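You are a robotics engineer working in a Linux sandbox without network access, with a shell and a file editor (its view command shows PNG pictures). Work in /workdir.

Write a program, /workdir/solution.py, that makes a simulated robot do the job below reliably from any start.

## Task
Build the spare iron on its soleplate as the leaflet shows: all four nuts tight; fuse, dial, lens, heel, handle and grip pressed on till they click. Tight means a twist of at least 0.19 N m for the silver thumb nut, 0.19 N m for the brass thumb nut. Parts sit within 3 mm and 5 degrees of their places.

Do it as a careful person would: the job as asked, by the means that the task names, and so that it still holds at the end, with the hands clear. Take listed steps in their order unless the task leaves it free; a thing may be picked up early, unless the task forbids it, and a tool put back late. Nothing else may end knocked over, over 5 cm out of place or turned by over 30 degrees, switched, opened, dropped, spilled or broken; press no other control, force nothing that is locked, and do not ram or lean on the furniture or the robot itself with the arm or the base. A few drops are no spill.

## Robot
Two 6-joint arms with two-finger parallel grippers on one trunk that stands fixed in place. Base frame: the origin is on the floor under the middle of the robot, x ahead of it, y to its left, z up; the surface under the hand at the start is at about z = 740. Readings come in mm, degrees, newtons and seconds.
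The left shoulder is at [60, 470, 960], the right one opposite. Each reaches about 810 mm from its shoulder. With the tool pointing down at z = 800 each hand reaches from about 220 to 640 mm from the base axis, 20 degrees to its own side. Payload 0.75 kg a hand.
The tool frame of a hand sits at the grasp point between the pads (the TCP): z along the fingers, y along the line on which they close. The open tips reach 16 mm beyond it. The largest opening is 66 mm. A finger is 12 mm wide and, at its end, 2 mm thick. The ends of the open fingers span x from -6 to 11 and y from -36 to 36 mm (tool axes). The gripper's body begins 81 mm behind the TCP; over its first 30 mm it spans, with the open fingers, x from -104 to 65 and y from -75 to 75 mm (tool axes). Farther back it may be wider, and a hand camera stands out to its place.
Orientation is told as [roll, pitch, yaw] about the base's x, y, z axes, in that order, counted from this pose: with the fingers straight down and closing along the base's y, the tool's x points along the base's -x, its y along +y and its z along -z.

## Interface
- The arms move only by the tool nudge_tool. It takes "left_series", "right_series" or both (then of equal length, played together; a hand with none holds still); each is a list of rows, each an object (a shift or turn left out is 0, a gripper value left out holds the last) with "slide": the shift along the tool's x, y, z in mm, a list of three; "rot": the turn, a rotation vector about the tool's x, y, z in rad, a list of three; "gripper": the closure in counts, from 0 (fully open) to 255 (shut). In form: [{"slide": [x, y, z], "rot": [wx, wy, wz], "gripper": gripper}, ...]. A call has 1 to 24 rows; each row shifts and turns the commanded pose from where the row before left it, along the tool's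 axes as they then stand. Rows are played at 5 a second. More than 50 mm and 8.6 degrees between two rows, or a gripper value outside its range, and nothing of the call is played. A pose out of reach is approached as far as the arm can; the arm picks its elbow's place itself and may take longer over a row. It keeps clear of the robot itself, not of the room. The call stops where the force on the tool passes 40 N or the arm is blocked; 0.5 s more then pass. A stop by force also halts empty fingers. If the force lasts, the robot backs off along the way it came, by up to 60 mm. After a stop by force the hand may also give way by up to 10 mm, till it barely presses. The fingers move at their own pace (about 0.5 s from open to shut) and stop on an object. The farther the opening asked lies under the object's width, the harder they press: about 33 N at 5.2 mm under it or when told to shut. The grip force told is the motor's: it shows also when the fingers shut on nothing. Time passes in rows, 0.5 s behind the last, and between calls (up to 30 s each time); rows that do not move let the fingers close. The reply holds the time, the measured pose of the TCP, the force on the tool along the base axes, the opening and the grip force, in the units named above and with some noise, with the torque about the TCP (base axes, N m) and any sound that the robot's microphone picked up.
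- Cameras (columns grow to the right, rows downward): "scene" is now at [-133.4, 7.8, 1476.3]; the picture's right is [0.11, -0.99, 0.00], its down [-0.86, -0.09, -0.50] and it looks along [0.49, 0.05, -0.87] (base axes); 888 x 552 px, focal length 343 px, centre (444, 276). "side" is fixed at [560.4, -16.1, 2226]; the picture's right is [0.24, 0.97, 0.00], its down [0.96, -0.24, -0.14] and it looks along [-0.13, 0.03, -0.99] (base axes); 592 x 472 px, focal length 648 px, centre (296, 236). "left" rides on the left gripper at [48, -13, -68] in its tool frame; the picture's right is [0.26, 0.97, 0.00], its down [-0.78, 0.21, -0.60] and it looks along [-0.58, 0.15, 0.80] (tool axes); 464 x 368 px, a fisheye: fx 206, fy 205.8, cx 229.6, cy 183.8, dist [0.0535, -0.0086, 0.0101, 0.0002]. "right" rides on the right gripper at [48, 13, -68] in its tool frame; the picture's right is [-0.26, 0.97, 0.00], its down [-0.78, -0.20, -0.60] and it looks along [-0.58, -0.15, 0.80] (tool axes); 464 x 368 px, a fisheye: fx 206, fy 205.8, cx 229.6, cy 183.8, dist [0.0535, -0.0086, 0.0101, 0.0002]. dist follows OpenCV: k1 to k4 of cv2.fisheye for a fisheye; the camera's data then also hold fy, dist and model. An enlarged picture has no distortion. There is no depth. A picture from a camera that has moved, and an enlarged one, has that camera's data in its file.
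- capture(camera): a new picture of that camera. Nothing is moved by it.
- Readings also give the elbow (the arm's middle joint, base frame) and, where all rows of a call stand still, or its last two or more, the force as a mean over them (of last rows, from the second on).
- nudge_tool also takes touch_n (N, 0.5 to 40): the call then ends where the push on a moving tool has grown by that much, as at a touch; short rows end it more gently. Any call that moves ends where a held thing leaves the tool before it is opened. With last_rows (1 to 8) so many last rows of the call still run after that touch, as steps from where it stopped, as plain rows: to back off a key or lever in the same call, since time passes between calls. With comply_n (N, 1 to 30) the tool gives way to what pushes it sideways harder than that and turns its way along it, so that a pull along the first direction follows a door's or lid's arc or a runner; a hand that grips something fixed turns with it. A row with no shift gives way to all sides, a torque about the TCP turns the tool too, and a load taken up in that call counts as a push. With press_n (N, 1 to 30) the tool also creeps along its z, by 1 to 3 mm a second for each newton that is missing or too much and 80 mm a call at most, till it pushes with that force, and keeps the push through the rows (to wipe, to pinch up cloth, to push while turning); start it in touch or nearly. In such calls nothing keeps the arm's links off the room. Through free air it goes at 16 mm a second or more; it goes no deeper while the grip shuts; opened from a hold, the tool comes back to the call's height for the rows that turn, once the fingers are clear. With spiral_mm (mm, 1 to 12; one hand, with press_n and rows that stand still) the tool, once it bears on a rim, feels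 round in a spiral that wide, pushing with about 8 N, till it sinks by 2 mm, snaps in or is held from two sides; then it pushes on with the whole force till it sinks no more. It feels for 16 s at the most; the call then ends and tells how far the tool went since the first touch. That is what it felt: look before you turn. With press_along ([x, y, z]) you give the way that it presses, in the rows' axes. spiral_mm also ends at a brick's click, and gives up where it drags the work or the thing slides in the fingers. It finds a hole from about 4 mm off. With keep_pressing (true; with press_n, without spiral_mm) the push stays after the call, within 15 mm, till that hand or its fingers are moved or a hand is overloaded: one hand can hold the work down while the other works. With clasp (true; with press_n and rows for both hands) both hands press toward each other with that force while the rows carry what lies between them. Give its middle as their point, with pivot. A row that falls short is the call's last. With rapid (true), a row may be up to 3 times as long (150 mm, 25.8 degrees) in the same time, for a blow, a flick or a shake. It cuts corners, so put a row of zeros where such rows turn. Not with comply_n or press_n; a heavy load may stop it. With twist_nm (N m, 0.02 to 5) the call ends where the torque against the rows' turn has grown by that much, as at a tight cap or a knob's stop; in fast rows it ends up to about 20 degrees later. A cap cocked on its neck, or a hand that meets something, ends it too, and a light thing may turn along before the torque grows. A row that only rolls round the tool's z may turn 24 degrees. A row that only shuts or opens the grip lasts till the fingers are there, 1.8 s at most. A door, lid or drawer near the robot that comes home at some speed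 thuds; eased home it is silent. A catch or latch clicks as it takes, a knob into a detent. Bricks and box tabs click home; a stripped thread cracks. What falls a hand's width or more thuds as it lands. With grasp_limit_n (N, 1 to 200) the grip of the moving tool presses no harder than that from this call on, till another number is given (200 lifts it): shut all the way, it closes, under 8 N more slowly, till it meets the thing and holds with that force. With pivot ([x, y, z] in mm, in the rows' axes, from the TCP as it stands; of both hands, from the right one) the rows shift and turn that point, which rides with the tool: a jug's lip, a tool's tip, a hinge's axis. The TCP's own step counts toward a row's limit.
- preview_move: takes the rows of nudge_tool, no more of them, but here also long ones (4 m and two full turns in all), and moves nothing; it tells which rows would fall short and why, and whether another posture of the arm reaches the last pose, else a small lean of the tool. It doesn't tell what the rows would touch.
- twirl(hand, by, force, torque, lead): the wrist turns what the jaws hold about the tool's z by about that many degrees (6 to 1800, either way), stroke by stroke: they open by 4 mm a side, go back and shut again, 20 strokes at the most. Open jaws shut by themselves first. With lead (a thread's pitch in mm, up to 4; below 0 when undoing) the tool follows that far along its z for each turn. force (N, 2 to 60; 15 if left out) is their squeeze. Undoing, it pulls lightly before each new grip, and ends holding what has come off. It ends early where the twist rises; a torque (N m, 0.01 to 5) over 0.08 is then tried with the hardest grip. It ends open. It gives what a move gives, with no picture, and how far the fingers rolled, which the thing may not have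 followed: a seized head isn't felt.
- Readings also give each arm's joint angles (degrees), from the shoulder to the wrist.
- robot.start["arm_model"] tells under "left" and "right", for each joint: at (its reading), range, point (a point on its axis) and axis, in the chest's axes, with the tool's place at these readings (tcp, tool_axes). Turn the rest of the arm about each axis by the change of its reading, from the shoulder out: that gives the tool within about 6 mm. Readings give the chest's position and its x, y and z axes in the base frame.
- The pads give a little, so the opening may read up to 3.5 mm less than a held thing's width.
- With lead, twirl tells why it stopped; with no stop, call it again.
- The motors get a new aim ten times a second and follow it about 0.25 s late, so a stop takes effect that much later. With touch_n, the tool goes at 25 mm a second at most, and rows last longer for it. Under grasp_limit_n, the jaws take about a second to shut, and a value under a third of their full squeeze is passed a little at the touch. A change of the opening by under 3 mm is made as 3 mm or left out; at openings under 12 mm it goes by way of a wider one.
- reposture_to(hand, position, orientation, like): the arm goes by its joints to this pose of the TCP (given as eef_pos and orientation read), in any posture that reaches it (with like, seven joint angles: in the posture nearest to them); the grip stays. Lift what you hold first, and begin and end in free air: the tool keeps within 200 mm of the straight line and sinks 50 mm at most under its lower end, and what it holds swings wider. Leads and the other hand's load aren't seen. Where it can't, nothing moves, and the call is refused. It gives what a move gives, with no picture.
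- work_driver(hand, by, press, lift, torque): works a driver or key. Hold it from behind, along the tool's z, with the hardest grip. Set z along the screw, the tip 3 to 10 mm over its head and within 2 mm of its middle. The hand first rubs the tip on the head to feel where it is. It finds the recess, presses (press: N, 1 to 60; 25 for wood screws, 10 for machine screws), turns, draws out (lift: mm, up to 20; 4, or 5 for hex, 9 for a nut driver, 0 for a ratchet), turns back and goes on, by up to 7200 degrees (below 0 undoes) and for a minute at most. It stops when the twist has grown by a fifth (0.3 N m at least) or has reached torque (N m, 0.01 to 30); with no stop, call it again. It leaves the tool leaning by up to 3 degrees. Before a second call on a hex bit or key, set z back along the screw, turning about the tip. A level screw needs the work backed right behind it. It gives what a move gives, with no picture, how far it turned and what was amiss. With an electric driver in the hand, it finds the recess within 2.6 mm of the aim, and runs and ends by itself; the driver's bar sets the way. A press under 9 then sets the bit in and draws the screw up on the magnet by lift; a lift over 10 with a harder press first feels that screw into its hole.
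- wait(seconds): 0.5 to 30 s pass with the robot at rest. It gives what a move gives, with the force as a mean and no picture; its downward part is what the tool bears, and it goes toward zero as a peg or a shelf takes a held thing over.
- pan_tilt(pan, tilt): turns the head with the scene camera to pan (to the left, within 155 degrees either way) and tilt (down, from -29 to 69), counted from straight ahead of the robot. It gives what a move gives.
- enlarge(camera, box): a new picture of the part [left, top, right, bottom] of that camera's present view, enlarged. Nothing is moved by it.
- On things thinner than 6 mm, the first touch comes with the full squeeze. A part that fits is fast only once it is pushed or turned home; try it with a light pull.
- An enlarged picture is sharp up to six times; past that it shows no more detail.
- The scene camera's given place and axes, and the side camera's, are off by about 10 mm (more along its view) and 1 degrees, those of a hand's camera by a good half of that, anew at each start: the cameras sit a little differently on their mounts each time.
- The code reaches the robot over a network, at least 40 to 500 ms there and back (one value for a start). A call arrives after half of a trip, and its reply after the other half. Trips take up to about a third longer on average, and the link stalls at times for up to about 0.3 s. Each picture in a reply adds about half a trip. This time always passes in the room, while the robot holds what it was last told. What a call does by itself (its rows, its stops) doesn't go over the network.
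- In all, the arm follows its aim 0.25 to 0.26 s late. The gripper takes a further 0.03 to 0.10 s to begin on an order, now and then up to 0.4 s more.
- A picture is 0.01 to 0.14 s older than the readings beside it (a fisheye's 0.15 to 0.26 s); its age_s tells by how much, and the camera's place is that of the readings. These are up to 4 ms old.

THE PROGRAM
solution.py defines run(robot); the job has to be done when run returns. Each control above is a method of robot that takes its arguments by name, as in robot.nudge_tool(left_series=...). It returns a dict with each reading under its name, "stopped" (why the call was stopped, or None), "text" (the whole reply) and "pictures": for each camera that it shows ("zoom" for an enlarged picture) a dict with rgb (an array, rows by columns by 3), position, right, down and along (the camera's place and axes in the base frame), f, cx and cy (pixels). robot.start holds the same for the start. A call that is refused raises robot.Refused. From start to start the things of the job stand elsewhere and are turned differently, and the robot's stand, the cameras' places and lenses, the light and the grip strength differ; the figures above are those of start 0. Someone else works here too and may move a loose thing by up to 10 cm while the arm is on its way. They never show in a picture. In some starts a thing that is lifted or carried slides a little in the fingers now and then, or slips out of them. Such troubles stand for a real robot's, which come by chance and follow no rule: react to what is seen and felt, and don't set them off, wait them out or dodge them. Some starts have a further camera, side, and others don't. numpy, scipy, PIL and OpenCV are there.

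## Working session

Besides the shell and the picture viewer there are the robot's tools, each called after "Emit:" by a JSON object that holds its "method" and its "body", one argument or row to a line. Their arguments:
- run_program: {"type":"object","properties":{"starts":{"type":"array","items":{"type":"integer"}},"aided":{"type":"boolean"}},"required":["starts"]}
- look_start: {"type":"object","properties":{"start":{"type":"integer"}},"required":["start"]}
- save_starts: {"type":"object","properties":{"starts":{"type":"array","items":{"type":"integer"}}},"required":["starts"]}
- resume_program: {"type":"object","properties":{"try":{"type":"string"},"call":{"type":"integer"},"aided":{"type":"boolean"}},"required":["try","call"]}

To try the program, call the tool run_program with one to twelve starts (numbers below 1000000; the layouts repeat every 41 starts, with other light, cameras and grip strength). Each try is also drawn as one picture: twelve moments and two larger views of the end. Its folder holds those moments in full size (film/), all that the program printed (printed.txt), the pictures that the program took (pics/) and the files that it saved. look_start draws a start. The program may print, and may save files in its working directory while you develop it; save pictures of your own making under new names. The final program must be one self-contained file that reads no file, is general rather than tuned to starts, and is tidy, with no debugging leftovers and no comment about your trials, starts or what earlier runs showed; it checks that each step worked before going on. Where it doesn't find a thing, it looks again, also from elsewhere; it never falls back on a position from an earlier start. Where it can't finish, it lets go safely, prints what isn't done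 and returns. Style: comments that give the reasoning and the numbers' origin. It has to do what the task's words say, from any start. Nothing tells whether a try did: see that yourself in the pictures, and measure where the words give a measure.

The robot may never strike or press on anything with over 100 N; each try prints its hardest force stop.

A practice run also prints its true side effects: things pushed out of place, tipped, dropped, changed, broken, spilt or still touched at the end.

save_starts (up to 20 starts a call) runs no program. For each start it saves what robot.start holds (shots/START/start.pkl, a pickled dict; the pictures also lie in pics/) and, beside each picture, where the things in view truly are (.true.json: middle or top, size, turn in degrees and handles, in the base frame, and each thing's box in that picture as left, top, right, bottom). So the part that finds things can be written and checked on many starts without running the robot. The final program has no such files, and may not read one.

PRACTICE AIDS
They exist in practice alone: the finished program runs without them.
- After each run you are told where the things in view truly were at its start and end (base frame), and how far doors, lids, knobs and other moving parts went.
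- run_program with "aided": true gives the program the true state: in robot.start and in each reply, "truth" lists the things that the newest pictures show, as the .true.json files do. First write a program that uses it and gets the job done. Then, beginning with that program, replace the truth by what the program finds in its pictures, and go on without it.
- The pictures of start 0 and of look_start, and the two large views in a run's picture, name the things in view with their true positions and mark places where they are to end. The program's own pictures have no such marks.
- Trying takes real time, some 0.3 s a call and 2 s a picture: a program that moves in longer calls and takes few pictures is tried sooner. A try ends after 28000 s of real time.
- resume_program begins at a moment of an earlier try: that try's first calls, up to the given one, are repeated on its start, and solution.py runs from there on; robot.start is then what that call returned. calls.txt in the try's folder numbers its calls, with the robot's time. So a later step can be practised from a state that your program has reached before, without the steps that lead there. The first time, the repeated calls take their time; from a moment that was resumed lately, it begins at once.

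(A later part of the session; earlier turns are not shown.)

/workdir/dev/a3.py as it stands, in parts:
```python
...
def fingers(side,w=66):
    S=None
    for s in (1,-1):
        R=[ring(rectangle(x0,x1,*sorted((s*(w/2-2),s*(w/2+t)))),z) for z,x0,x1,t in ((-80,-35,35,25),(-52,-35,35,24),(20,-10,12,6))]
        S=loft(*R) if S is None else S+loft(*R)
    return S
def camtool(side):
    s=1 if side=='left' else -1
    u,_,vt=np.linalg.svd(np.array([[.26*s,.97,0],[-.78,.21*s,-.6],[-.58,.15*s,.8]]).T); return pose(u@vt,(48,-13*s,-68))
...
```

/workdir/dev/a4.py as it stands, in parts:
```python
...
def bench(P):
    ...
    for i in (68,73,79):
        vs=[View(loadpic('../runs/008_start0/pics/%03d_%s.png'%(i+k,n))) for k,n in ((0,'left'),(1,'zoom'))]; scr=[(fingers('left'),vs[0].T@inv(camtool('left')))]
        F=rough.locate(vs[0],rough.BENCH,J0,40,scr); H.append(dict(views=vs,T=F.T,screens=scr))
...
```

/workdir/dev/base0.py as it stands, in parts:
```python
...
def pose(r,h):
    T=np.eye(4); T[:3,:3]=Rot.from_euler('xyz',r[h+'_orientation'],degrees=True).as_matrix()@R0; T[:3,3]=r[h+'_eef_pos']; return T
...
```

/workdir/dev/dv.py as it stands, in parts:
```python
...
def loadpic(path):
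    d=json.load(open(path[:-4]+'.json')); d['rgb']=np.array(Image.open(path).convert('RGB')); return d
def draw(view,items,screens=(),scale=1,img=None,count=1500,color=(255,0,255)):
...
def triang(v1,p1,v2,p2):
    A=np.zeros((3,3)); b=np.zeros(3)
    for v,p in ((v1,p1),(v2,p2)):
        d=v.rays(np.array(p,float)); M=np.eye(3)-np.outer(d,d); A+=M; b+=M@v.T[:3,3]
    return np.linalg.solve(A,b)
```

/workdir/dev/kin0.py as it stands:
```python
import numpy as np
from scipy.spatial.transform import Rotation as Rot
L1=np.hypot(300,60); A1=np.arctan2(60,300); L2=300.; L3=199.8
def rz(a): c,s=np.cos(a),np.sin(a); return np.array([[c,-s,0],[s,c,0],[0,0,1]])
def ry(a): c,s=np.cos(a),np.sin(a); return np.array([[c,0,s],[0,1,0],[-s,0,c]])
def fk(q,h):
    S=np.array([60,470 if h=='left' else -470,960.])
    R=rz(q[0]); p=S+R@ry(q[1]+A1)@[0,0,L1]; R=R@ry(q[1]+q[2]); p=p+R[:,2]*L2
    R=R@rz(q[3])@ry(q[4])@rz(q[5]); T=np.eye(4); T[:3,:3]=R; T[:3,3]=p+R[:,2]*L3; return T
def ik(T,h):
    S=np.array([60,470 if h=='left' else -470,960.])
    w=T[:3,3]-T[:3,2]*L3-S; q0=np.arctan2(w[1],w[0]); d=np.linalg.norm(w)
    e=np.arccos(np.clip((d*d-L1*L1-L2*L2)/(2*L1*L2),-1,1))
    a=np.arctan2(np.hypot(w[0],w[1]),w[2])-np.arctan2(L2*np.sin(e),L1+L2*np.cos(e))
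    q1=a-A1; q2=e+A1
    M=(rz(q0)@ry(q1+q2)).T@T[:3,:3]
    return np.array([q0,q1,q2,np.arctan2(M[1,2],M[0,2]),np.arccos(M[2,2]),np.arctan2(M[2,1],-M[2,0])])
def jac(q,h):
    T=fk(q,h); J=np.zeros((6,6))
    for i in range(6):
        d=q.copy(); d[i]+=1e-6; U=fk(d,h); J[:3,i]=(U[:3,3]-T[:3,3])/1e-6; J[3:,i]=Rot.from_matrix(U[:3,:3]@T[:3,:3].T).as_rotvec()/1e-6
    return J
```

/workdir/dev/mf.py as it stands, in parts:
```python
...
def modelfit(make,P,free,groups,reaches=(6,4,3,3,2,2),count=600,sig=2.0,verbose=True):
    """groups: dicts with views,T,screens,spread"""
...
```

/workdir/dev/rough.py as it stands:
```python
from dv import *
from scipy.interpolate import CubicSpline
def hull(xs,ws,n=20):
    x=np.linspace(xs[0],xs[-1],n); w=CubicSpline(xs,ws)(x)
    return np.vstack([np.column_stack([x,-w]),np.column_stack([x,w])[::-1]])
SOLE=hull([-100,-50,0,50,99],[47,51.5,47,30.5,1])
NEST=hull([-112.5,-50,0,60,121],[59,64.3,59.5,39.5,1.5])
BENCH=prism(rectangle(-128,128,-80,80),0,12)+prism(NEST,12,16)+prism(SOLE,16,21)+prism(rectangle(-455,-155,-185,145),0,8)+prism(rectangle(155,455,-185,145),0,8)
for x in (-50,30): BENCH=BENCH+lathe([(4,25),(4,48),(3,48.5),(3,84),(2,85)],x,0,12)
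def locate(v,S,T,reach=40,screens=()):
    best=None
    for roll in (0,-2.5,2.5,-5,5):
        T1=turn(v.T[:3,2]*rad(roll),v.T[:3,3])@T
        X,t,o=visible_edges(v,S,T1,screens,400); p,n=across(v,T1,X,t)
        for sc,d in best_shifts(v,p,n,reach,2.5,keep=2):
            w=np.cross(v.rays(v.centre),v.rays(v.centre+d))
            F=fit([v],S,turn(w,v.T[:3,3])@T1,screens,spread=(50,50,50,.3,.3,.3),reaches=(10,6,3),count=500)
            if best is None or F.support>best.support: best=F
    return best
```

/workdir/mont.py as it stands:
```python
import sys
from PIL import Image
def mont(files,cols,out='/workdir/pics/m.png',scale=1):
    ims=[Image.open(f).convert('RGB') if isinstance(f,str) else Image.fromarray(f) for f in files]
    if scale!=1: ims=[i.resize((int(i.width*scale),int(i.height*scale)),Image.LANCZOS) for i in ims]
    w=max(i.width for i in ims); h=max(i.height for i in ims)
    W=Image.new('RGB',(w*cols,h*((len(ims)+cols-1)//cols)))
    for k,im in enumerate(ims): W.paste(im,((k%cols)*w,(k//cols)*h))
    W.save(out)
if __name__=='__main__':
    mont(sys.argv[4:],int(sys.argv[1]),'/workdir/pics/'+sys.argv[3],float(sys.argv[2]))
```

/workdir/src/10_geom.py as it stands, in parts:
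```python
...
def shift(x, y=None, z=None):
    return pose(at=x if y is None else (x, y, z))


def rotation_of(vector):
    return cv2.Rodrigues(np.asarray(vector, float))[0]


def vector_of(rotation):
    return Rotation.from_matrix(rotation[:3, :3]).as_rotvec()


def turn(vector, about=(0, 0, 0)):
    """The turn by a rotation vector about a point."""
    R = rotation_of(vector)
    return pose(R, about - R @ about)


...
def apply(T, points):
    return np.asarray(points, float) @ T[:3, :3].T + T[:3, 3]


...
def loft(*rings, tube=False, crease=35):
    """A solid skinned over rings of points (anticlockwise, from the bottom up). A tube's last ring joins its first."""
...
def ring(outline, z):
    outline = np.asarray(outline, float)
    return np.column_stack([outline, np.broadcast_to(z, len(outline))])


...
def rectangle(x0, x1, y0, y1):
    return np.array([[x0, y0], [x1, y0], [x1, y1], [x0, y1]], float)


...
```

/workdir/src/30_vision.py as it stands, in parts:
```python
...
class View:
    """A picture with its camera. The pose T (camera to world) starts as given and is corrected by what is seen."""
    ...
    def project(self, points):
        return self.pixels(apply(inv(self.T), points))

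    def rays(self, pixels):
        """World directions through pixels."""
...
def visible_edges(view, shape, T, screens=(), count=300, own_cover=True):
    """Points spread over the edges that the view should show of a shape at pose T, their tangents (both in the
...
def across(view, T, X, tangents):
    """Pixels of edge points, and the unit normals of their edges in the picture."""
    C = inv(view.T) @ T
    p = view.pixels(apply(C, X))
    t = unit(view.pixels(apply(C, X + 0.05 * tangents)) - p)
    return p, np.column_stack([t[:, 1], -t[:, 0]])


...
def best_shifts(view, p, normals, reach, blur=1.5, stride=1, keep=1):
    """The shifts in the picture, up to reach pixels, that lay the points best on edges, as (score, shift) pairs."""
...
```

View /workdir/pics/b2.png

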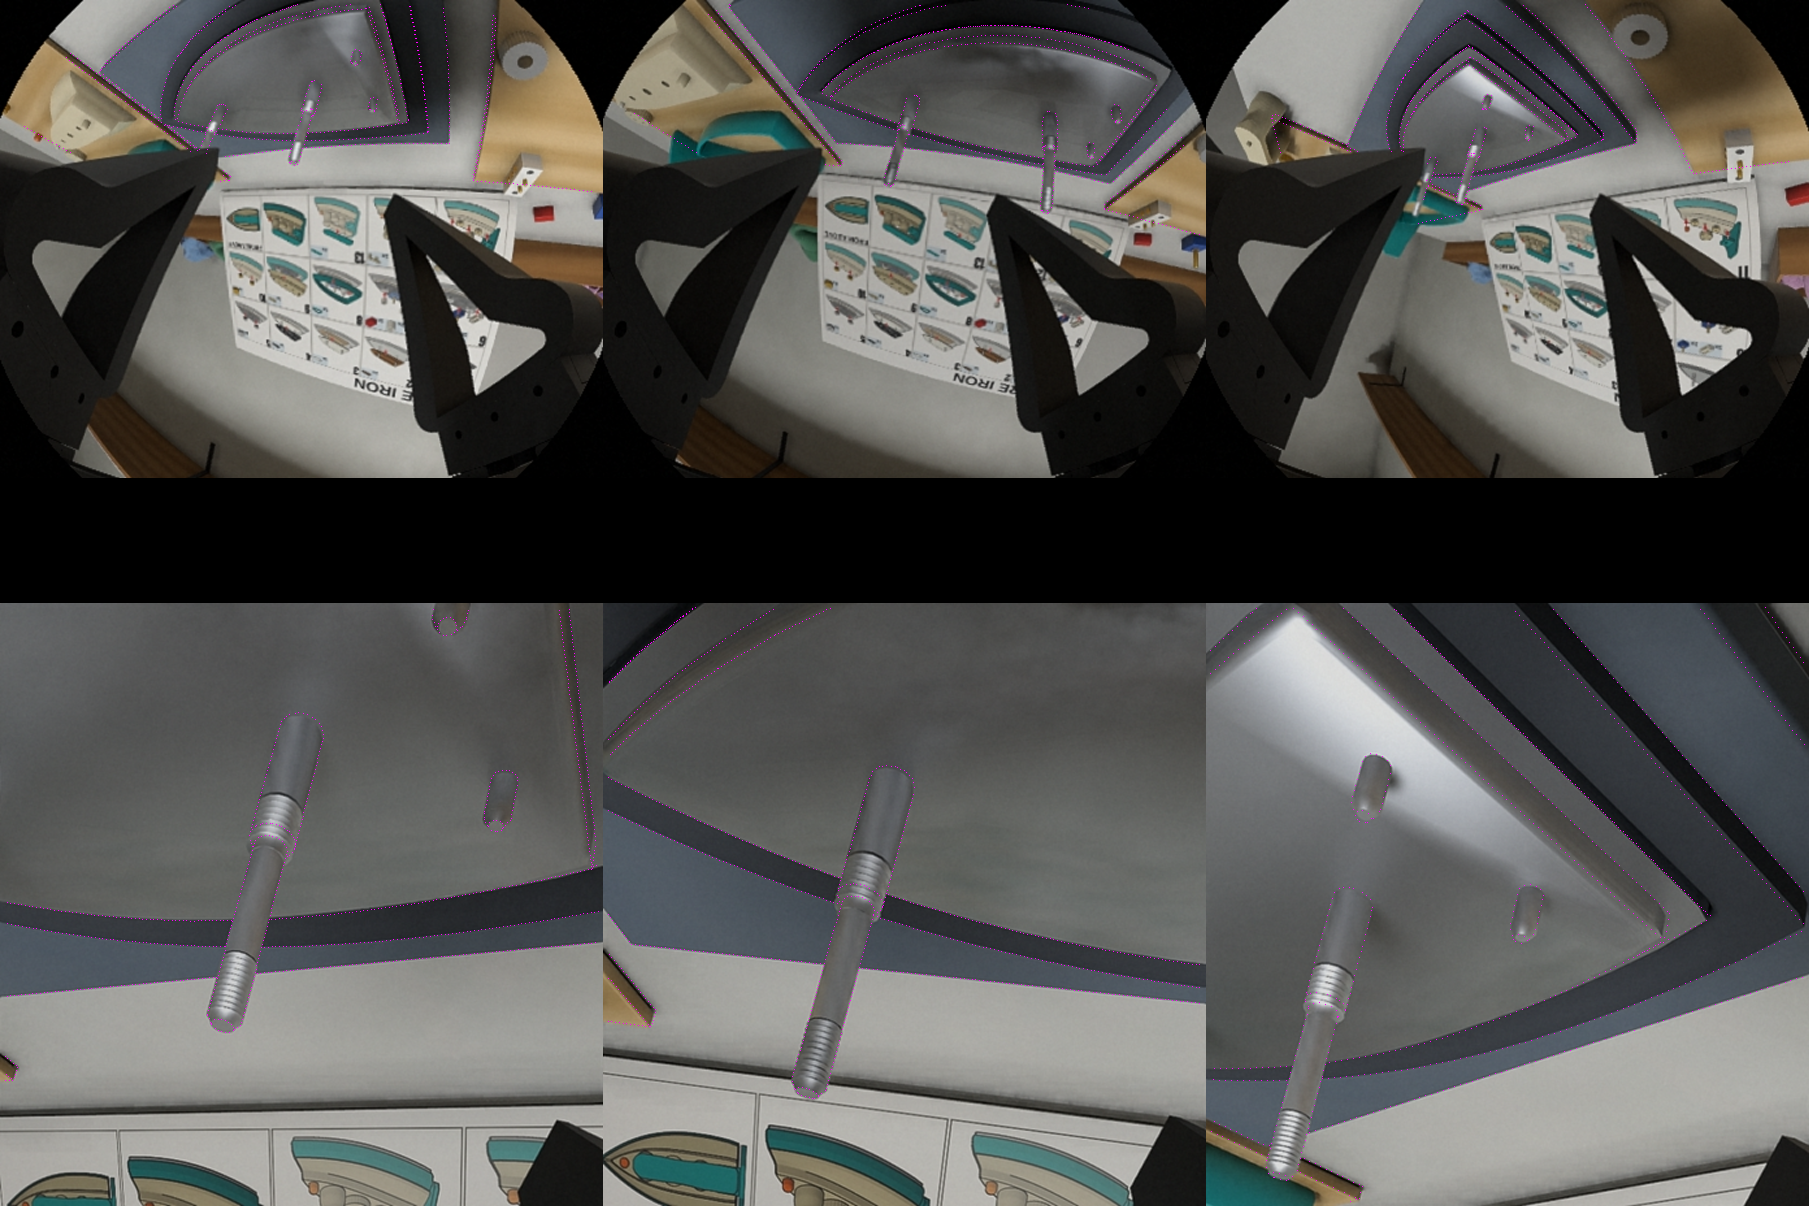

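```bash
cd /workdir/dev; export OMP_NUM_THREADS=1 OPENBLAS_NUM_THREADS=1; cat > a5.py <<'EOF'
from a4 import *
from kin0 import fk,ik,jac
from base0 import pose as rpose
from scipy.optimize import least_squares
P=pickle.load(open('benchP.pkl','rb')); P.update(nz=16.5,sz=18.8); S=bench(P)
D=pickle.load(open('hand006.pkl','rb')); rng=np.random.default_rng(0)
for d in D:
    v=View(d['pic']); scr=[(fingers(d['h']),v.T@inv(camtool(d['h'])))]
    best=fit([v],S,d['T'],scr,spread=(50,50,50,.3,.3,.3),reaches=(4,3,3),count=500)
    for k in range(14 if best.support<0.56 else 0):
        T=shift(rng.normal(size=3)*5)@turn(rng.normal(size=3)*.02,v.T[:3,3])@(best.T if k%2 else d['J'])
        X,t,o=visible_edges(v,S,T,scr,400); p,n=across(v,T,X,t); sc,dd=best_shifts(v,p,n,40,2.5)[0]
        F=fit([v],S,turn(np.cross(v.rays(v.centre),v.rays(v.centre+dd)),v.T[:3,3])@T,scr,spread=(50,50,50,.3,.3,.3),reaches=(14,8,5,3),count=500)
        if F.support>best.support: best=F
    d.update(T=best.T,sup=best.support,H=best.information)
print(np.array([d['sup'] for d in D]).reshape(6,10))
pickle.dump(D,open('hand006.pkl','wb'))
EOF
time python3 a5.py; cat > a6.py <<'EOF'
from a4 import *
from kin0 import fk,ik,jac
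from base0 import pose as rpose
from scipy.optimize import least_squares
D=pickle.load(open('hand006.pkl','rb')); S=bench(P)
def six(T): return np.r_[T[:3,3],vector_of(T)]
def mk6(x): return pose(rotation_of(x[3:]),x[:3])
for st in range(6):
  for h in ('left','right'):
    ds=[d for d in D if d['st']==st and d['h']==h and d['sup']>0.45]
    def res(x,show=False):
        out=[]
        for d in ds:
            v=View(d['pic']); Tr=rpose(d['r'],h); q=ik(Tr,h); M=inv(Tr)@v.T
            J=jac(q,h); tau=J[2]/500
            C=shift(x[12],x[13],0)@fk(q+x[:6]+np.r_[0,x[14]*tau[1],x[15]*tau[2],0,x[16]*tau[4],0],h)@M@mk6(x[6:12])
            Tb=v.T@inv(C)@d['J']   # predicted bench in the given camera's world
            e=np.r_[apply(Tb,S.middle)-apply(d['T'],S.middle),vector_of(Tb[:3,:3]@d['T'][:3,:3].T)]
            cov=np.linalg.inv(d['H'])+np.diag(np.square([.5,.5,.5,.003,.003,.003]))
            out.append(np.linalg.cholesky(np.linalg.inv(cov)).T@e)
            if show: E=inv(C)@d['J']@inv(d['T'])@v.T; print('    ',np.degrees(q).round(0),E[:3,3],np.degrees(vector_of(E)),round(d['sup'],2))
        return np.r_[np.concatenate(out),x[:6]/rad(2),x[6:9]/4,x[9:12]/rad(.6),x[12:14]/2,x[14:]/rad(1)]
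    r=least_squares(res,np.zeros(17),x_scale=np.r_[[.01]*6,1,1,1,[.01]*3,1,1,[.01]*3]); x=r.x
    print(st,h,'cost %.1f'%(2*r.cost),'offs',np.degrees(x[:6]),'mount',x[6:9],np.degrees(x[9:12]),'base',x[12:14],'sag',np.degrees(x[14:]))
    if st<2: res(x,True)
EOF
python3 a6.py
```

```text
[[0.72 0.65 0.7  0.56 0.63 0.59 0.57 0.69 0.61 0.69]
 [0.67 0.68 0.7  0.66 0.66 0.53 0.54 0.63 0.57 0.62]
 [0.73 0.68 0.68 0.64 0.6  0.57 0.56 0.7  0.61 0.68]
 [0.58 0.6  0.66 0.65 0.66 0.53 0.58 0.7  0.6  0.69]
 [0.55 0.64 0.6  0.43 0.62 0.57 0.63 0.61 0.64 0.61]
 [0.7  0.6  0.6  0.65 0.65 0.57 0.53 0.72 0.56 0.66]]
0 left cost 53.0 offs [ 1.38 -0.18 -0.58 -3.72  0.24 -0.79] mount [-3.84  2.49 -0.06] [-0.42 -0.22 -0.19] base [-0.63  3.28] sag [-0.06 -0.21 -0.11]
     [-18.   9. 110.  -0.  61.   0.] [-0.24  2.17  1.82] [0.39 0.09 0.08] 0.72
     [-24.  22.  97.   0.  46.  -0.] [-1.47 -1.6  -0.02] [-0.27  0.17  0.23] 0.65
     [-45.  33.  85.   0.  33.  -0.] [-0.5   1.19 -0.99] [-0.04 -0.27 -0.12] 0.7
     [-48.  38.  83.  31.  24. -43.] [ 1.26 -1.41  1.98] [ 0.19  0.05 -0.09] 0.56
     [-38.  37.  84. -31.  35.  53.] [-0.69  0.85 -0.62] [0.05 0.27 0.03] 0.63
0 right cost 38.9 offs [-0.7   0.19  0.59  2.68 -0.44  0.65] mount [-3.41  2.04 -0.6 ] [-0.08 -0.67 -0.33] base [-1.01 -1.1 ] sag [0.12 0.67 1.21]
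     [ 25.  13. 106.   0.  61.  -0.] [17.69  1.2  -4.59] [ 0.2  -2.41 -2.02] 0.59
     [29. 26. 92.  0. 48. -0.] [-0.06  4.96  3.43] [ 1.42 -0.01  0.07] 0.57
     [48. 39. 74.  0. 37.  0.] [ 0.42 -1.24 -0.37] [-0.38 -0.03 -0.13] 0.69
     [ 51.  44.  72. -25.  29.  37.] [-0.74 -0.06 -0.48] [-0.05  0.19 -0.01] 0.61
     [ 42.  43.  73.  28.  38. -48.] [ 0.16 -0.65  0.06] [-0.2   0.09 -0.35] 0.69
1 left cost 17.9 offs [-0.59 -0.26  1.23  0.02 -2.85 -1.13] mount [ 5.44 -3.54  0.53] [-0.11 -0.13 -0.35] base [-1.69  0.52] sag [ 0.41 -0.11  0.52]
     [-10.   8. 114.  -0.  59.   0.] [-2.53  1.32 -0.87] [0.15 0.4  0.2 ] 0.67
     [-18.  19. 102.  -0.  44.   0.] [-2.28 -3.33 -1.15] [-0.61  0.59  0.1 ] 0.68
     [-41.  27.  96.   0.  28.  -1.] [0.06 0.06 0.31] [ 0.01 -0.06 -0.14] 0.7
     [-44.  33.  93.  38.  20. -52.] [0.43 0.31 0.1 ] [ 0.16 -0.09 -0.15] 0.66
     [-34.  31.  94. -36.  31.  58.] [ 0.07 -0.15 -0.2 ] [-0.14 -0.1   0.06] 0.66
1 right cost 286.0 offs [-0.37  1.7  -0.21  0.99  0.13 -0.28] mount [-4.78  1.6   8.27] [-0.19  0.01  0.12] base [1.59 0.42] sag [ 0.96 -0.01 -0.54]
     [ 31.  17. 101.   0.  63.   0.] [-11.55  -7.26  -2.8 ] [-1.93  1.41  0.51] 0.53
     [34. 30. 84.  0. 51.  0.] [ -2.6  -18.29   5.34] [-2.13  1.69  2.72] 0.54
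     [51. 48. 58. -0. 45.  0.] [ 1.65  0.56 -0.91] [-0.07 -0.64 -0.46] 0.63
     [ 53.  53.  55. -20.  36.  31.] [ 0.24  0.26 -1.08] [-0.23 -0.18 -0.39] 0.57
     [ 45.  52.  57.  24.  46. -42.] [1.49 0.67 0.25] [ 0.19 -0.39 -0.52] 0.62
2 left cost 13.1 offs [-0.3   0.17  0.53  0.61 -1.27  1.83] mount [ 5.26 -0.13  5.79] [-0.03  0.08  0.13] base [-0.53 -0.01] sag [0.26 0.1  0.19]
2 right cost 111.7 offs [-1.19  2.55 -0.94  2.23  2.41 -2.38] mount [ 0.99  7.63 -3.35] [-0.32  0.19 -0.17] base [3.28 0.29] sag [1.09 0.19 0.35]
3 left cost 74.7 offs [-0.29 -2.27  1.45 -0.56 -1.8  -0.89] mount [-1.43 -0.59 -6.62] [-0.37 -0.11 -0.15] base [-2.23  0.31] sag [-0.22 -1.68 -0.83]
3 right cost 61.8 offs [-0.68 -1.84  0.75  2.3  -0.37  4.23] mount [ 6.1  -5.68  6.42] [-0.62  0.11  0.4 ] base [-0.92  0.74] sag [-0.49 -1.54 -1.86]
4 left cost 160.1 offs [ 0.36 -3.35  4.07 -4.23 -3.03 -3.04] mount [ 2.46 -2.17  5.75] [-1.58 -0.57 -0.82] base [-6.56  4.35] sag [ 0.24 -1.7  -1.04]
4 right cost 29.3 offs [ 1.48 -0.52  1.42 -0.16 -2.46 -0.91] mount [-1.47 -0.39 -2.54] [-0.65 -0.66 -0.56] base [-3.25 -0.55] sag [ 0.11 -0.68 -0.39]
5 left cost 107.4 offs [ 0.77  0.23  0.23 -2.29 -0.39  0.71] mount [ 0.24  1.56 -4.83] [-0.4  -0.    0.08] base [0.53 0.76] sag [ 0.6  -0.68 -0.16]
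5 right cost 205.0 offs [ 0.68  0.39 -2.34 -3.89  0.08 -1.66] mount [-3.44 -0.35  3.18] [-0.29 -0.68 -0.61] base [-2.89  3.41] sag [-0.62 -1.77 -2.61]
real	0m9.838s
user	0m9.342s
sys	0m0.175s
```

```bash
cd /workdir/dev; cat > a7.py <<'EOF'
from dv import *
P='../runs/008_start0/pics/'
ims=[]
for n in ('053_left','058_left'):
    im=np.array(Image.open(P+n+'.png').convert('RGB')).astype(np.float32)/255
    im=(np.clip(im*1.6,0,1)**0.55*255).astype(np.uint8); im=cv2.resize(im,None,fx=3,fy=3,interpolation=cv2.INTER_CUBIC)[270:]
    for x in range(0,464,20): cv2.putText(im,str(x),(x*3,12),0,.4,(255,0,0),1); im[::6,x*3]=(255,0,0)
    for y in range(100,368,20): cv2.putText(im,str(y),(2,y*3-272),0,.4,(255,0,0),1); im[y*3-270,::6]=(255,0,0)
    ims.append(im)
mont(ims,1,'../pics/f1.png')
EOF
python3 a7.py
```

```text
(no output)
```

View /workdir/pics/f1.png

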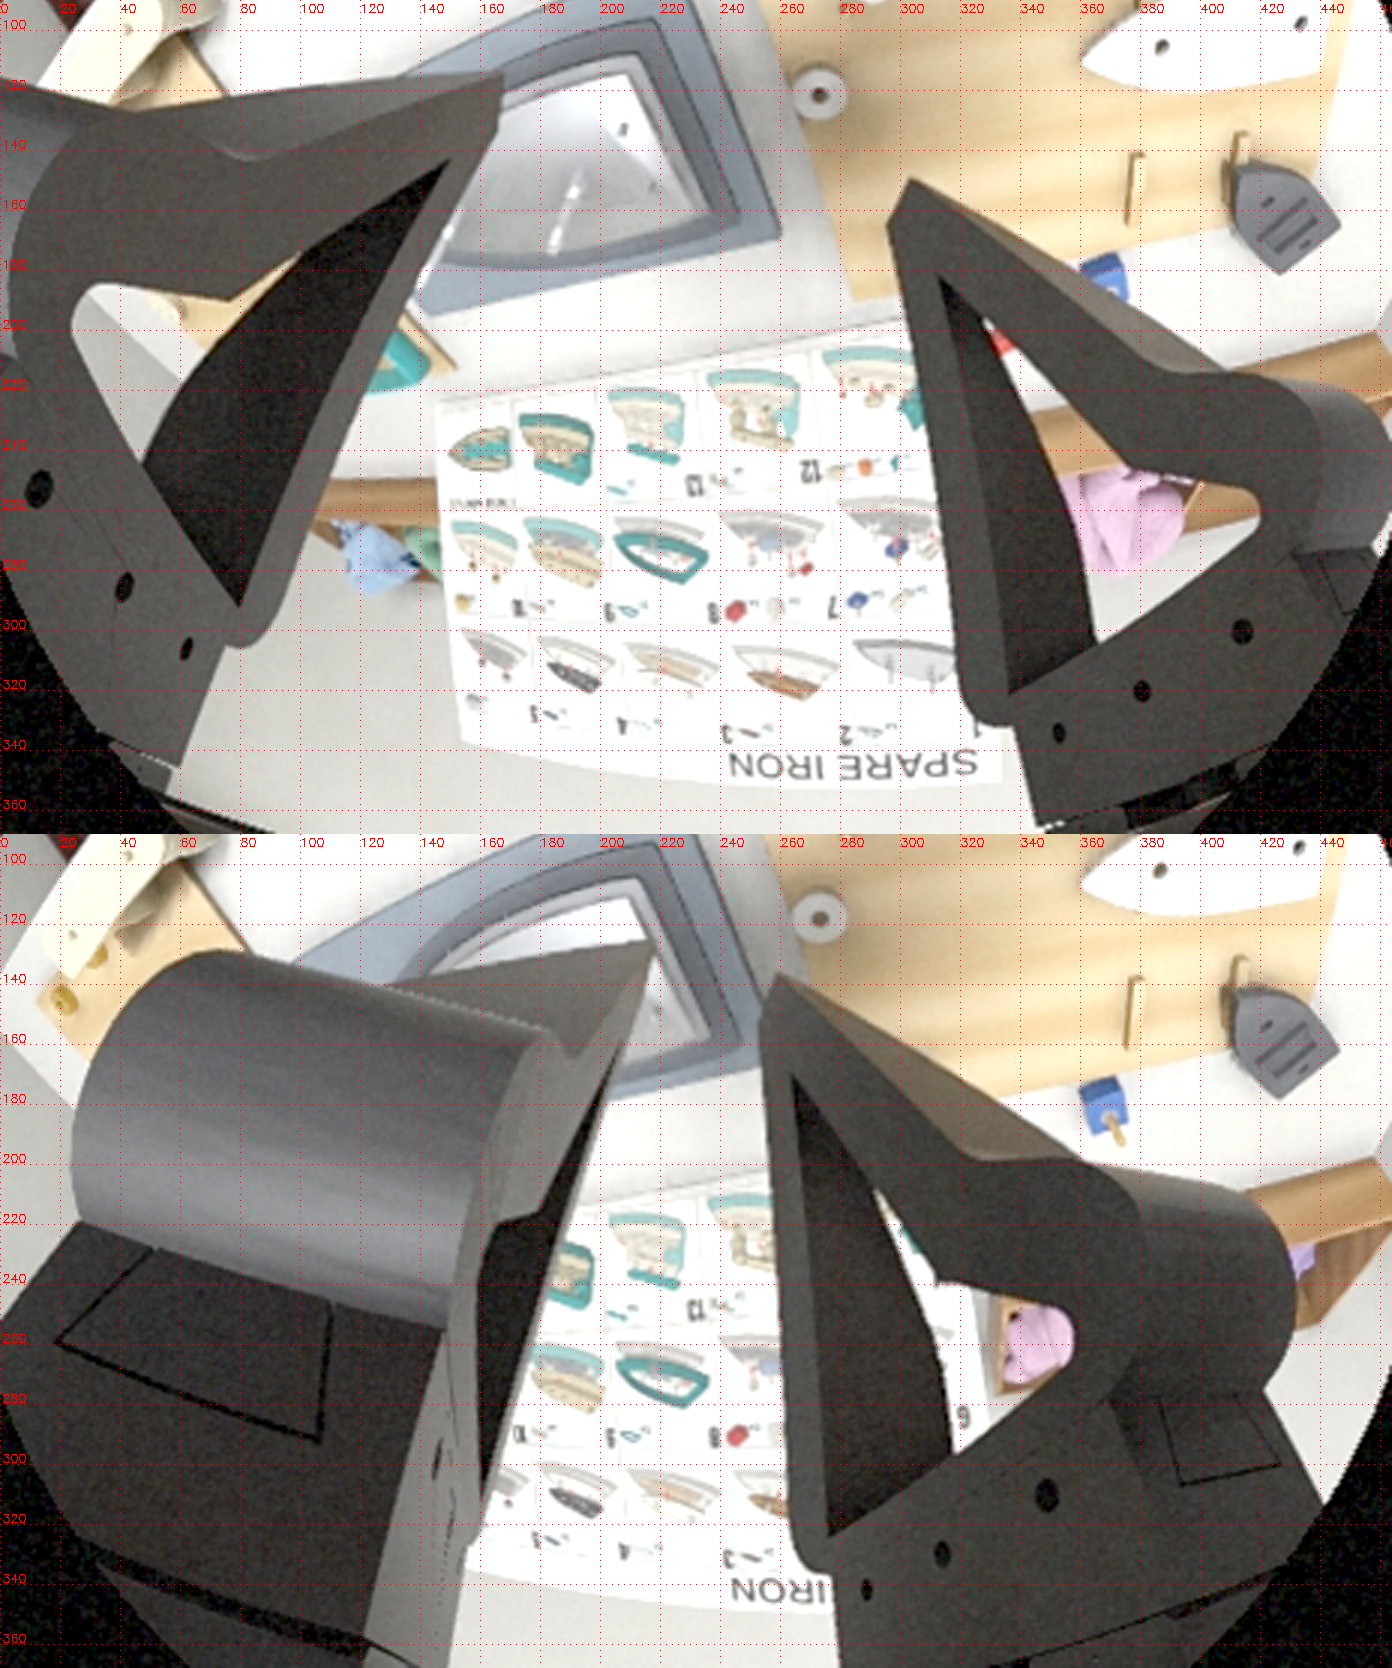

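```bash
cd /workdir/dev; export OMP_NUM_THREADS=1 OPENBLAS_NUM_THREADS=1; cat > a8.py <<'EOF'
from mf import *
from a3 import camtool
from base0 import pose as rpose
import copy
# mean mount over starts, and kinematic check
from kin0 import fk
Ms={'left':[],'right':[]}; err=[]
for i in range(40):
    s=pickle.load(open(f'../shots/{i}/start.pkl','rb'))
    for h in Ms:
        Ms[h].append(inv(rpose(s,h))@View(s['pictures'][h]).T)
        q=np.radians(np.delete(s[h+'_joint angles'],2))*([-1,1,1,-1,1,-1] if h=='left' else 1); err.append(fk(q,h)[:3,3]-s[h+'_eef_pos'])
print(np.abs(err).max(0))
for h in Ms: print(np.mean(Ms[h],0).round(4).tolist(),np.std(Ms[h],0)[:3,3],np.std(Ms[h],0)[:3,:3].max())
print({k:v for k,v in s['pictures']['left'].items() if k!='rgb'})
v=View(loadpic('../runs/008_start0/pics/053_left.png')); v.T=shift(-3.8,2.5,0)@camtool('left'); v.T=camtool('left')@shift(-3.8,2.5,0)
def tri(p1,p2):
    A=np.zeros((3,3)); b=np.zeros(3)
    for p,m in ((p1,-1),(p2,1)):
        d=v.rays(np.array(p,float))*[1,m,1]; o=v.T[:3,3]*[1,m,1]; M=np.eye(3)-np.outer(d,d); A+=M; b+=M@o
    X=np.linalg.solve(A,b); return X,v.project(X)-p2
for n,a,b in (('tipnear',(167.5,114.5),(303.5,149.5)),('tipfar',(165,134),(295.5,165)),('basefar',(80,305),(328,331)),('concave',(80,143),(385,214)),('h1',(12.5,253),(413.5,300)),('h2',(41,285.5),(380,320)),('h3',(62,306),(352.5,334)),('apex',(150,142),(313,181)),('knee',(76,190),(376,245)),('corner',(80,292),(336,321))): print(n,*tri(a,b))
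EOF
python3 a8.py
```

```text
[0.78 0.78 0.89]
[[0.256, -0.7757, -0.5768, 47.4168], [0.9667, 0.2053, 0.1529, -12.6974], [-0.0002, -0.5967, 0.8024, -67.9358], [0.0, 0.0, 0.0, 1.0]] [0.57 0.55 0.16] 0.0009748640065590972
[[-0.256, -0.7759, -0.5766, 47.579], [0.9667, -0.2055, -0.1526, 12.495], [-0.0, -0.5965, 0.8026, -69.0936], [0.0, 0.0, 0.0, 1.0]] [0.46 0.36 0.37] 0.0009455112667294759
{'position': array([ 234.1,   58.7, 1157.1]), 'right': array([-0.26,  0.97,  0.01]), 'down': array([0.78, 0.2 , 0.59]), 'along': array([ 0.57,  0.16, -0.8 ]), 'f': 206.0, 'cx': 229.6, 'cy': 183.8, 'fy': 205.8, 'dist': array([ 0.05, -0.01,  0.01,  0.  ]), 'model': 'fisheye', 'age_s': 0.177}
tipnear [ 4.82 39.86 35.82] [ 0.08 -0.28]
tipfar [-6.98 40.   36.33] [-0.02  0.08]
basefar [-36.19  51.08 -51.07] [0.   0.05]
concave [ 15.82  50.04 -26.22] [ 0.44 -1.56]
h1 [  8.47  50.32 -56.93] [-0.04 -0.26]
h2 [ -6.28  50.19 -56.92] [-0.05 -0.37]
h3 [-20.49  49.69 -57.04] [-0.05 -0.43]
apex [-1.84 41.68 13.84] [ 0.14 -0.51]
knee [  6.6   48.03 -33.88] [ 0.03 -0.25]
corner [-26.74  48.78 -49.11] [-0.03 -0.45]
```

View /workdir/pics/g3.png

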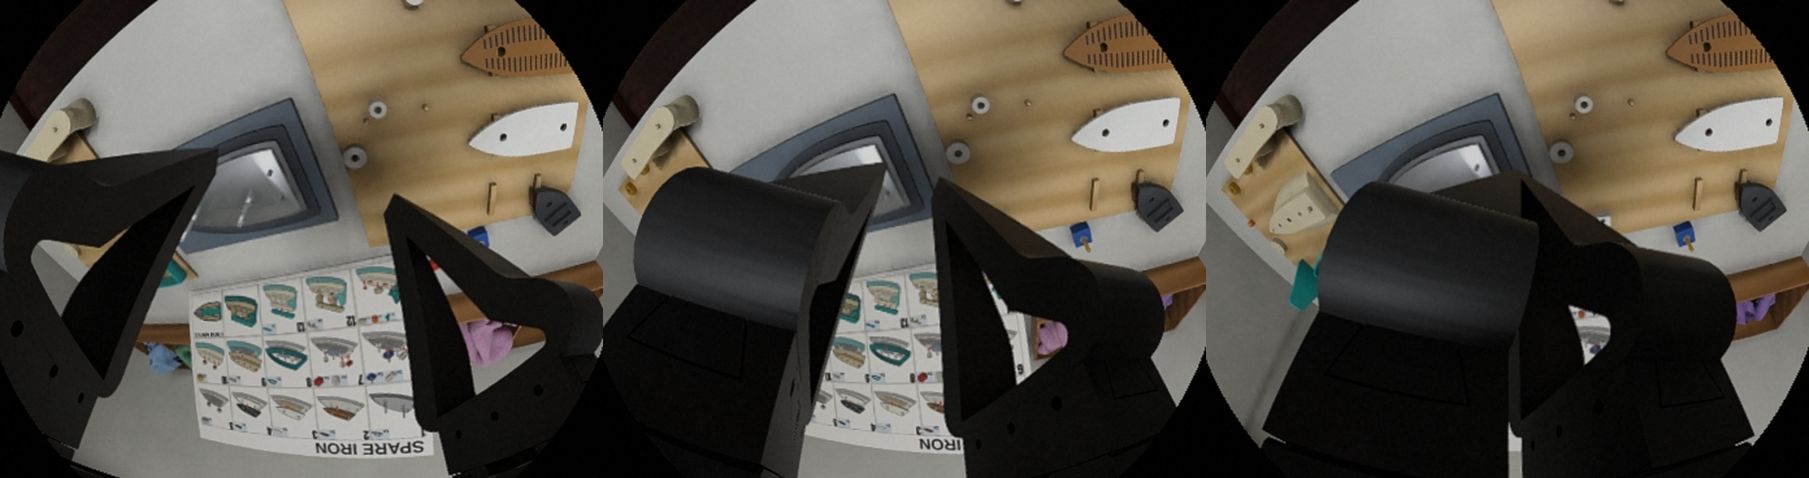

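```bash
cd /workdir/dev; export OMP_NUM_THREADS=1 OPENBLAS_NUM_THREADS=1; cat > a9.py <<'EOF'
from mf import *
def camtool(side):
    s=1 if side=='left' else -1
    u,_,vt=np.linalg.svd(np.array([[.256*s,.9667,0],[-.7758,.2054*s,-.5966],[-.5767,.1528*s,.8025]]).T); return pose(u@vt,(47.5,-12.6*s,-68.5))
def fingers(P,w):
    g=P.get; S=None
    def far(z): return g('xf')+(16-z)*g('sf')
    def yin(z): return (16-z)*g('sy')
    bul=[(g('bz')+g('br')*math.sin(a),g('bx')+g('br')*math.cos(a)) for a in np.radians([-60,-30,0,25,50])]
    secs=[(-76,-g('hb'),g('hb'),g('yb')),(bul[0][0]-.5,-g('hb'),g('hb'),g('yb'))]+[(z,far(z),x,g('yb')) for z,x in bul]+[(g('zc'),far(g('zc')),g('xc'),g('yc')),(-8,far(-8),g('xn')+(g('xc')-g('xn'))*24/(16-g('zc')),g('ym')),(16,g('xf'),g('xn'),g('yt'))]
    for s in (1,-1):
        R=[ring(rectangle(x0,x1,*sorted((s*(w/2+yin(z)),s*(w/2+yo)))),z) for z,x0,x1,yo in secs]
        S=loft(*R,crease=60) if S is None else S+loft(*R,crease=60)
    return S
P=dict(xf=-.5,xn=9.5,sf=-.335,sy=.125,bz=-48,bx=17,br=11,hb=19,yb=27,zc=-33,xc=18.5,yc=24,ym=11,yt=1.5)
if __name__=='__main__':
    import mf
    G=[]
    for i in range(0,40,2):
        s=pickle.load(open(f'../shots/{i}/start.pkl','rb'))
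        for h in ('left','right'):
            v=View(s['pictures'][h]); v.T=camtool(h); S=fingers(P,66)
            X,t,o=visible_edges(v,S,np.eye(4),(),400); p,n=across(v,np.eye(4),X[o],t[o]); sc,d=best_shifts(v,p,n,40,2.5)[0]
            dd=(v.rays(v.centre+d)-v.rays(v.centre))*70
            F=fit([v],S,shift(dd),spread=(5,5,5,.012,.012,.012),reaches=(16,10,6,4),prior=np.eye(4),count=400)
            G.append(dict(views=[v],T=F.T,prior=np.eye(4),spread=(4,4,4,.01,.01,.01)))
    for it in range(2): P=modelfit(lambda P:fingers(P,66),P,list(P),G,reaches=(5,4,3,2,2),count=400,sig=1.5)
    A=np.array([np.r_[g['T'][:3,3],np.degrees(vector_of(g['T']))] for g in G]); print(A[0::2].mean(0),A[1::2].mean(0),A.std(0))
    pickle.dump(P,open('fingerP.pkl','wb'))
    ims=[]
    for n,w in (('053',66),('058',19.1),('062',0)):
        v=View(loadpic(f'../runs/008_start0/pics/{n}_left.png')); v.T=camtool('left'); S=fingers(P,w)
        F=fit([v],S,G[0]['T'],spread=(5,5,5,.012,.012,.012),reaches=(6,4,3),prior=np.eye(4),count=400); print(F.support,F.T[:3,3],np.degrees(vector_of(F.T)))
        v.rgb=(np.clip(v.rgb/255*1.6,0,1)**0.55*255).astype(np.uint8); ims.append(draw(v,[(S,G[0]['T'])],scale=2)[180:])
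    v=G[5]['views'][0]; ims.append(draw(v,[(fingers(P,66),G[5]['T'])],scale=2)[180:])
    mont(ims,2,'../pics/f2.png')
EOF
time python3 a9.py
```

```text
support [0.47 0.32 0.43 0.44 0.38 0.26 0.43 0.4  0.4  0.37 0.28 0.33 0.39 0.43 0.38 0.33 0.27 0.41 0.31 0.44 0.29 0.36 0.37 0.24 0.36 0.46 0.23 0.19 0.27 0.21 0.4  0.28 0.29 0.31 0.37 0.29 0.36 0.26 0.22
 0.48]
xf=0.99(0.35) xn=8.57(0.33) sf=-0.38(0.01) sy=0.11(0.00) bz=-48.50(0.44) bx=16.49(0.23) br=10.80(0.14) hb=18.38(0.17) yb=26.66(0.59) zc=-34.16(0.49) xc=18.13(0.22) yc=23.35(0.33) ym=11.30(0.26) yt=0.04(0.14)
support [0.48 0.35 0.46 0.47 0.42 0.31 0.45 0.43 0.4  0.39 0.35 0.5  0.45 0.46 0.41 0.34 0.33 0.46 0.36 0.48 0.32 0.38 0.4  0.28 0.39 0.5  0.24 0.26 0.34 0.35 0.45 0.35 0.32 0.37 0.42 0.36 0.38 0.25 0.32
 0.56]
xf=0.98(0.35) xn=8.17(0.33) sf=-0.38(0.01) sy=0.11(0.00) bz=-49.04(0.45) bx=16.37(0.22) br=10.77(0.13) hb=18.03(0.17) yb=26.46(0.60) zc=-35.35(0.50) xc=18.22(0.21) yc=23.26(0.31) ym=10.97(0.25) yt=0.01(0.13)
[ 2.67 -1.92  0.43  0.   -0.14  0.02] [ 0.26  0.49 -0.22  0.03  0.11 -0.13] [3.24 3.67 2.32 0.23 0.29 0.53]
0.5680298107454047 [ 6.82 -2.41  2.42] [-0.09  0.2  -0.43]
0.3073241743115578 [ 6.83 -0.88  3.11] [-0.01  0.68 -0.18]
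0.2290430009931863 [ 6.27 -0.88  2.98] [-0.38  0.27  0.07]
real	0m6.810s
user	0m6.329s
sys	0m0.324s
```

View /workdir/pics/f2.png

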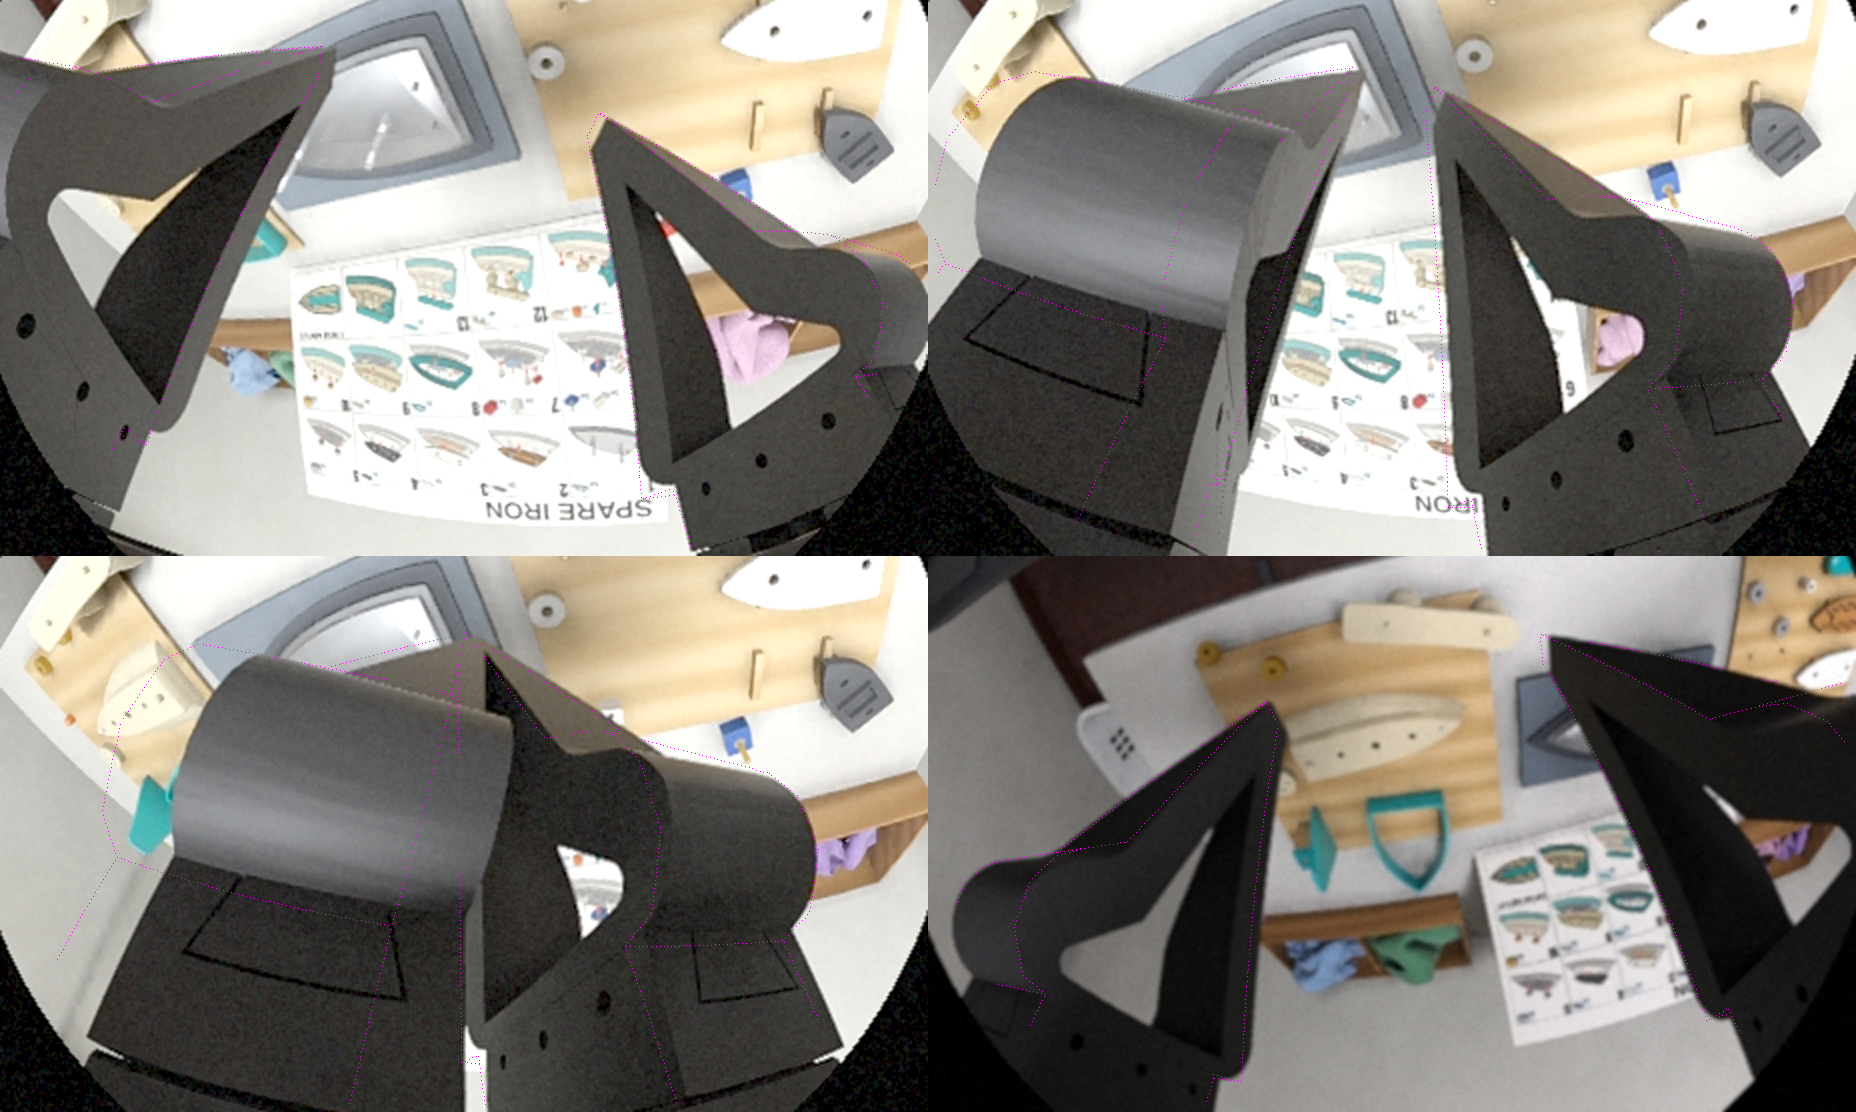

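```bash
cd /workdir/dev; export OMP_NUM_THREADS=1 OPENBLAS_NUM_THREADS=1; cat > a10.py <<'EOF'
from a9 import *
import copy
v=View(loadpic('../runs/008_start0/pics/053_left.png')); v.T=camtool('left'); u=copy.copy(v)
v.T=shift(0,-32.95,0)@camtool('left'); u.T=shift(0,-9.55,0)@camtool('left')
for n,a,b in (('tipnear',(303.5,149.5),(259,136.5)),('tipfar',(295.5,165),(253,150)),('basefar',(328,331),(272,335)),('concave',(385,214),(324,198)),('h1',(413.5,300),(348.5,310)),('h2',(380,320),(313.5,329.5)),('h3',(352.5,334),(288,342)),('apex',(313,181),(263.5,170)),('knee',(376,245),(312,238)),('corner',(336,321),(276,324)),('neck',(431,274),(368,273))):
    X=triang(v,np.array(a)-.33,u,np.array(b)-.33); print(n,X,v.project(X)-a)
v.T=shift(0,32.95,0)@camtool('left'); u.T=shift(0,9.55,0)@camtool('left')
for n,a,b in (('tipnear',(167.5,114.5),(218,125)),('basefar',(80,305),(156,326)),('concave',(80,143),(190,164)),('knee',(76,190),(179,216)),('h2',(41,285.5),(145,300))):
    X=triang(v,np.array(a)-.33,u,np.array(b)-.33); print(n,X,v.project(X)-a)
EOF
python3 a10.py
```

```text
tipnear [14.36  0.62 18.53] [-0.29 -0.47]
tipfar [ 6.31 -0.01 17.89] [ 0.3  -2.08]
basefar [-20.48  10.42 -52.9 ] [-0.33 -0.33]
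concave [ 24.04   7.05 -34.09] [-0.08 -1.29]
h1 [ 17.58   8.49 -58.22] [-0.35 -0.49]
h2 [  5.52   8.42 -58.19] [-0.36 -0.52]
h3 [ -6.09   7.98 -58.33] [-0.33 -0.33]
apex [8.15 2.49 0.73] [-0.45  0.21]
knee [ 16.28   6.31 -39.65] [-0.33 -0.31]
corner [-12.15   8.12 -51.47] [-0.35 -0.65]
neck [ 25.84   6.97 -55.53] [-0.28 -2.27]
tipnear [14.29  0.39 20.09] [-0.28 -0.56]
basefar [-16.71  -7.49 -53.83] [-0.46  0.1 ]
concave [ 26.23  -5.14 -35.62] [-0.18 -1.11]
knee [ 16.7   -5.33 -39.85] [-0.54  0.47]
h2 [  4.94  -8.77 -55.94] [ 1.11 -8.72]
```

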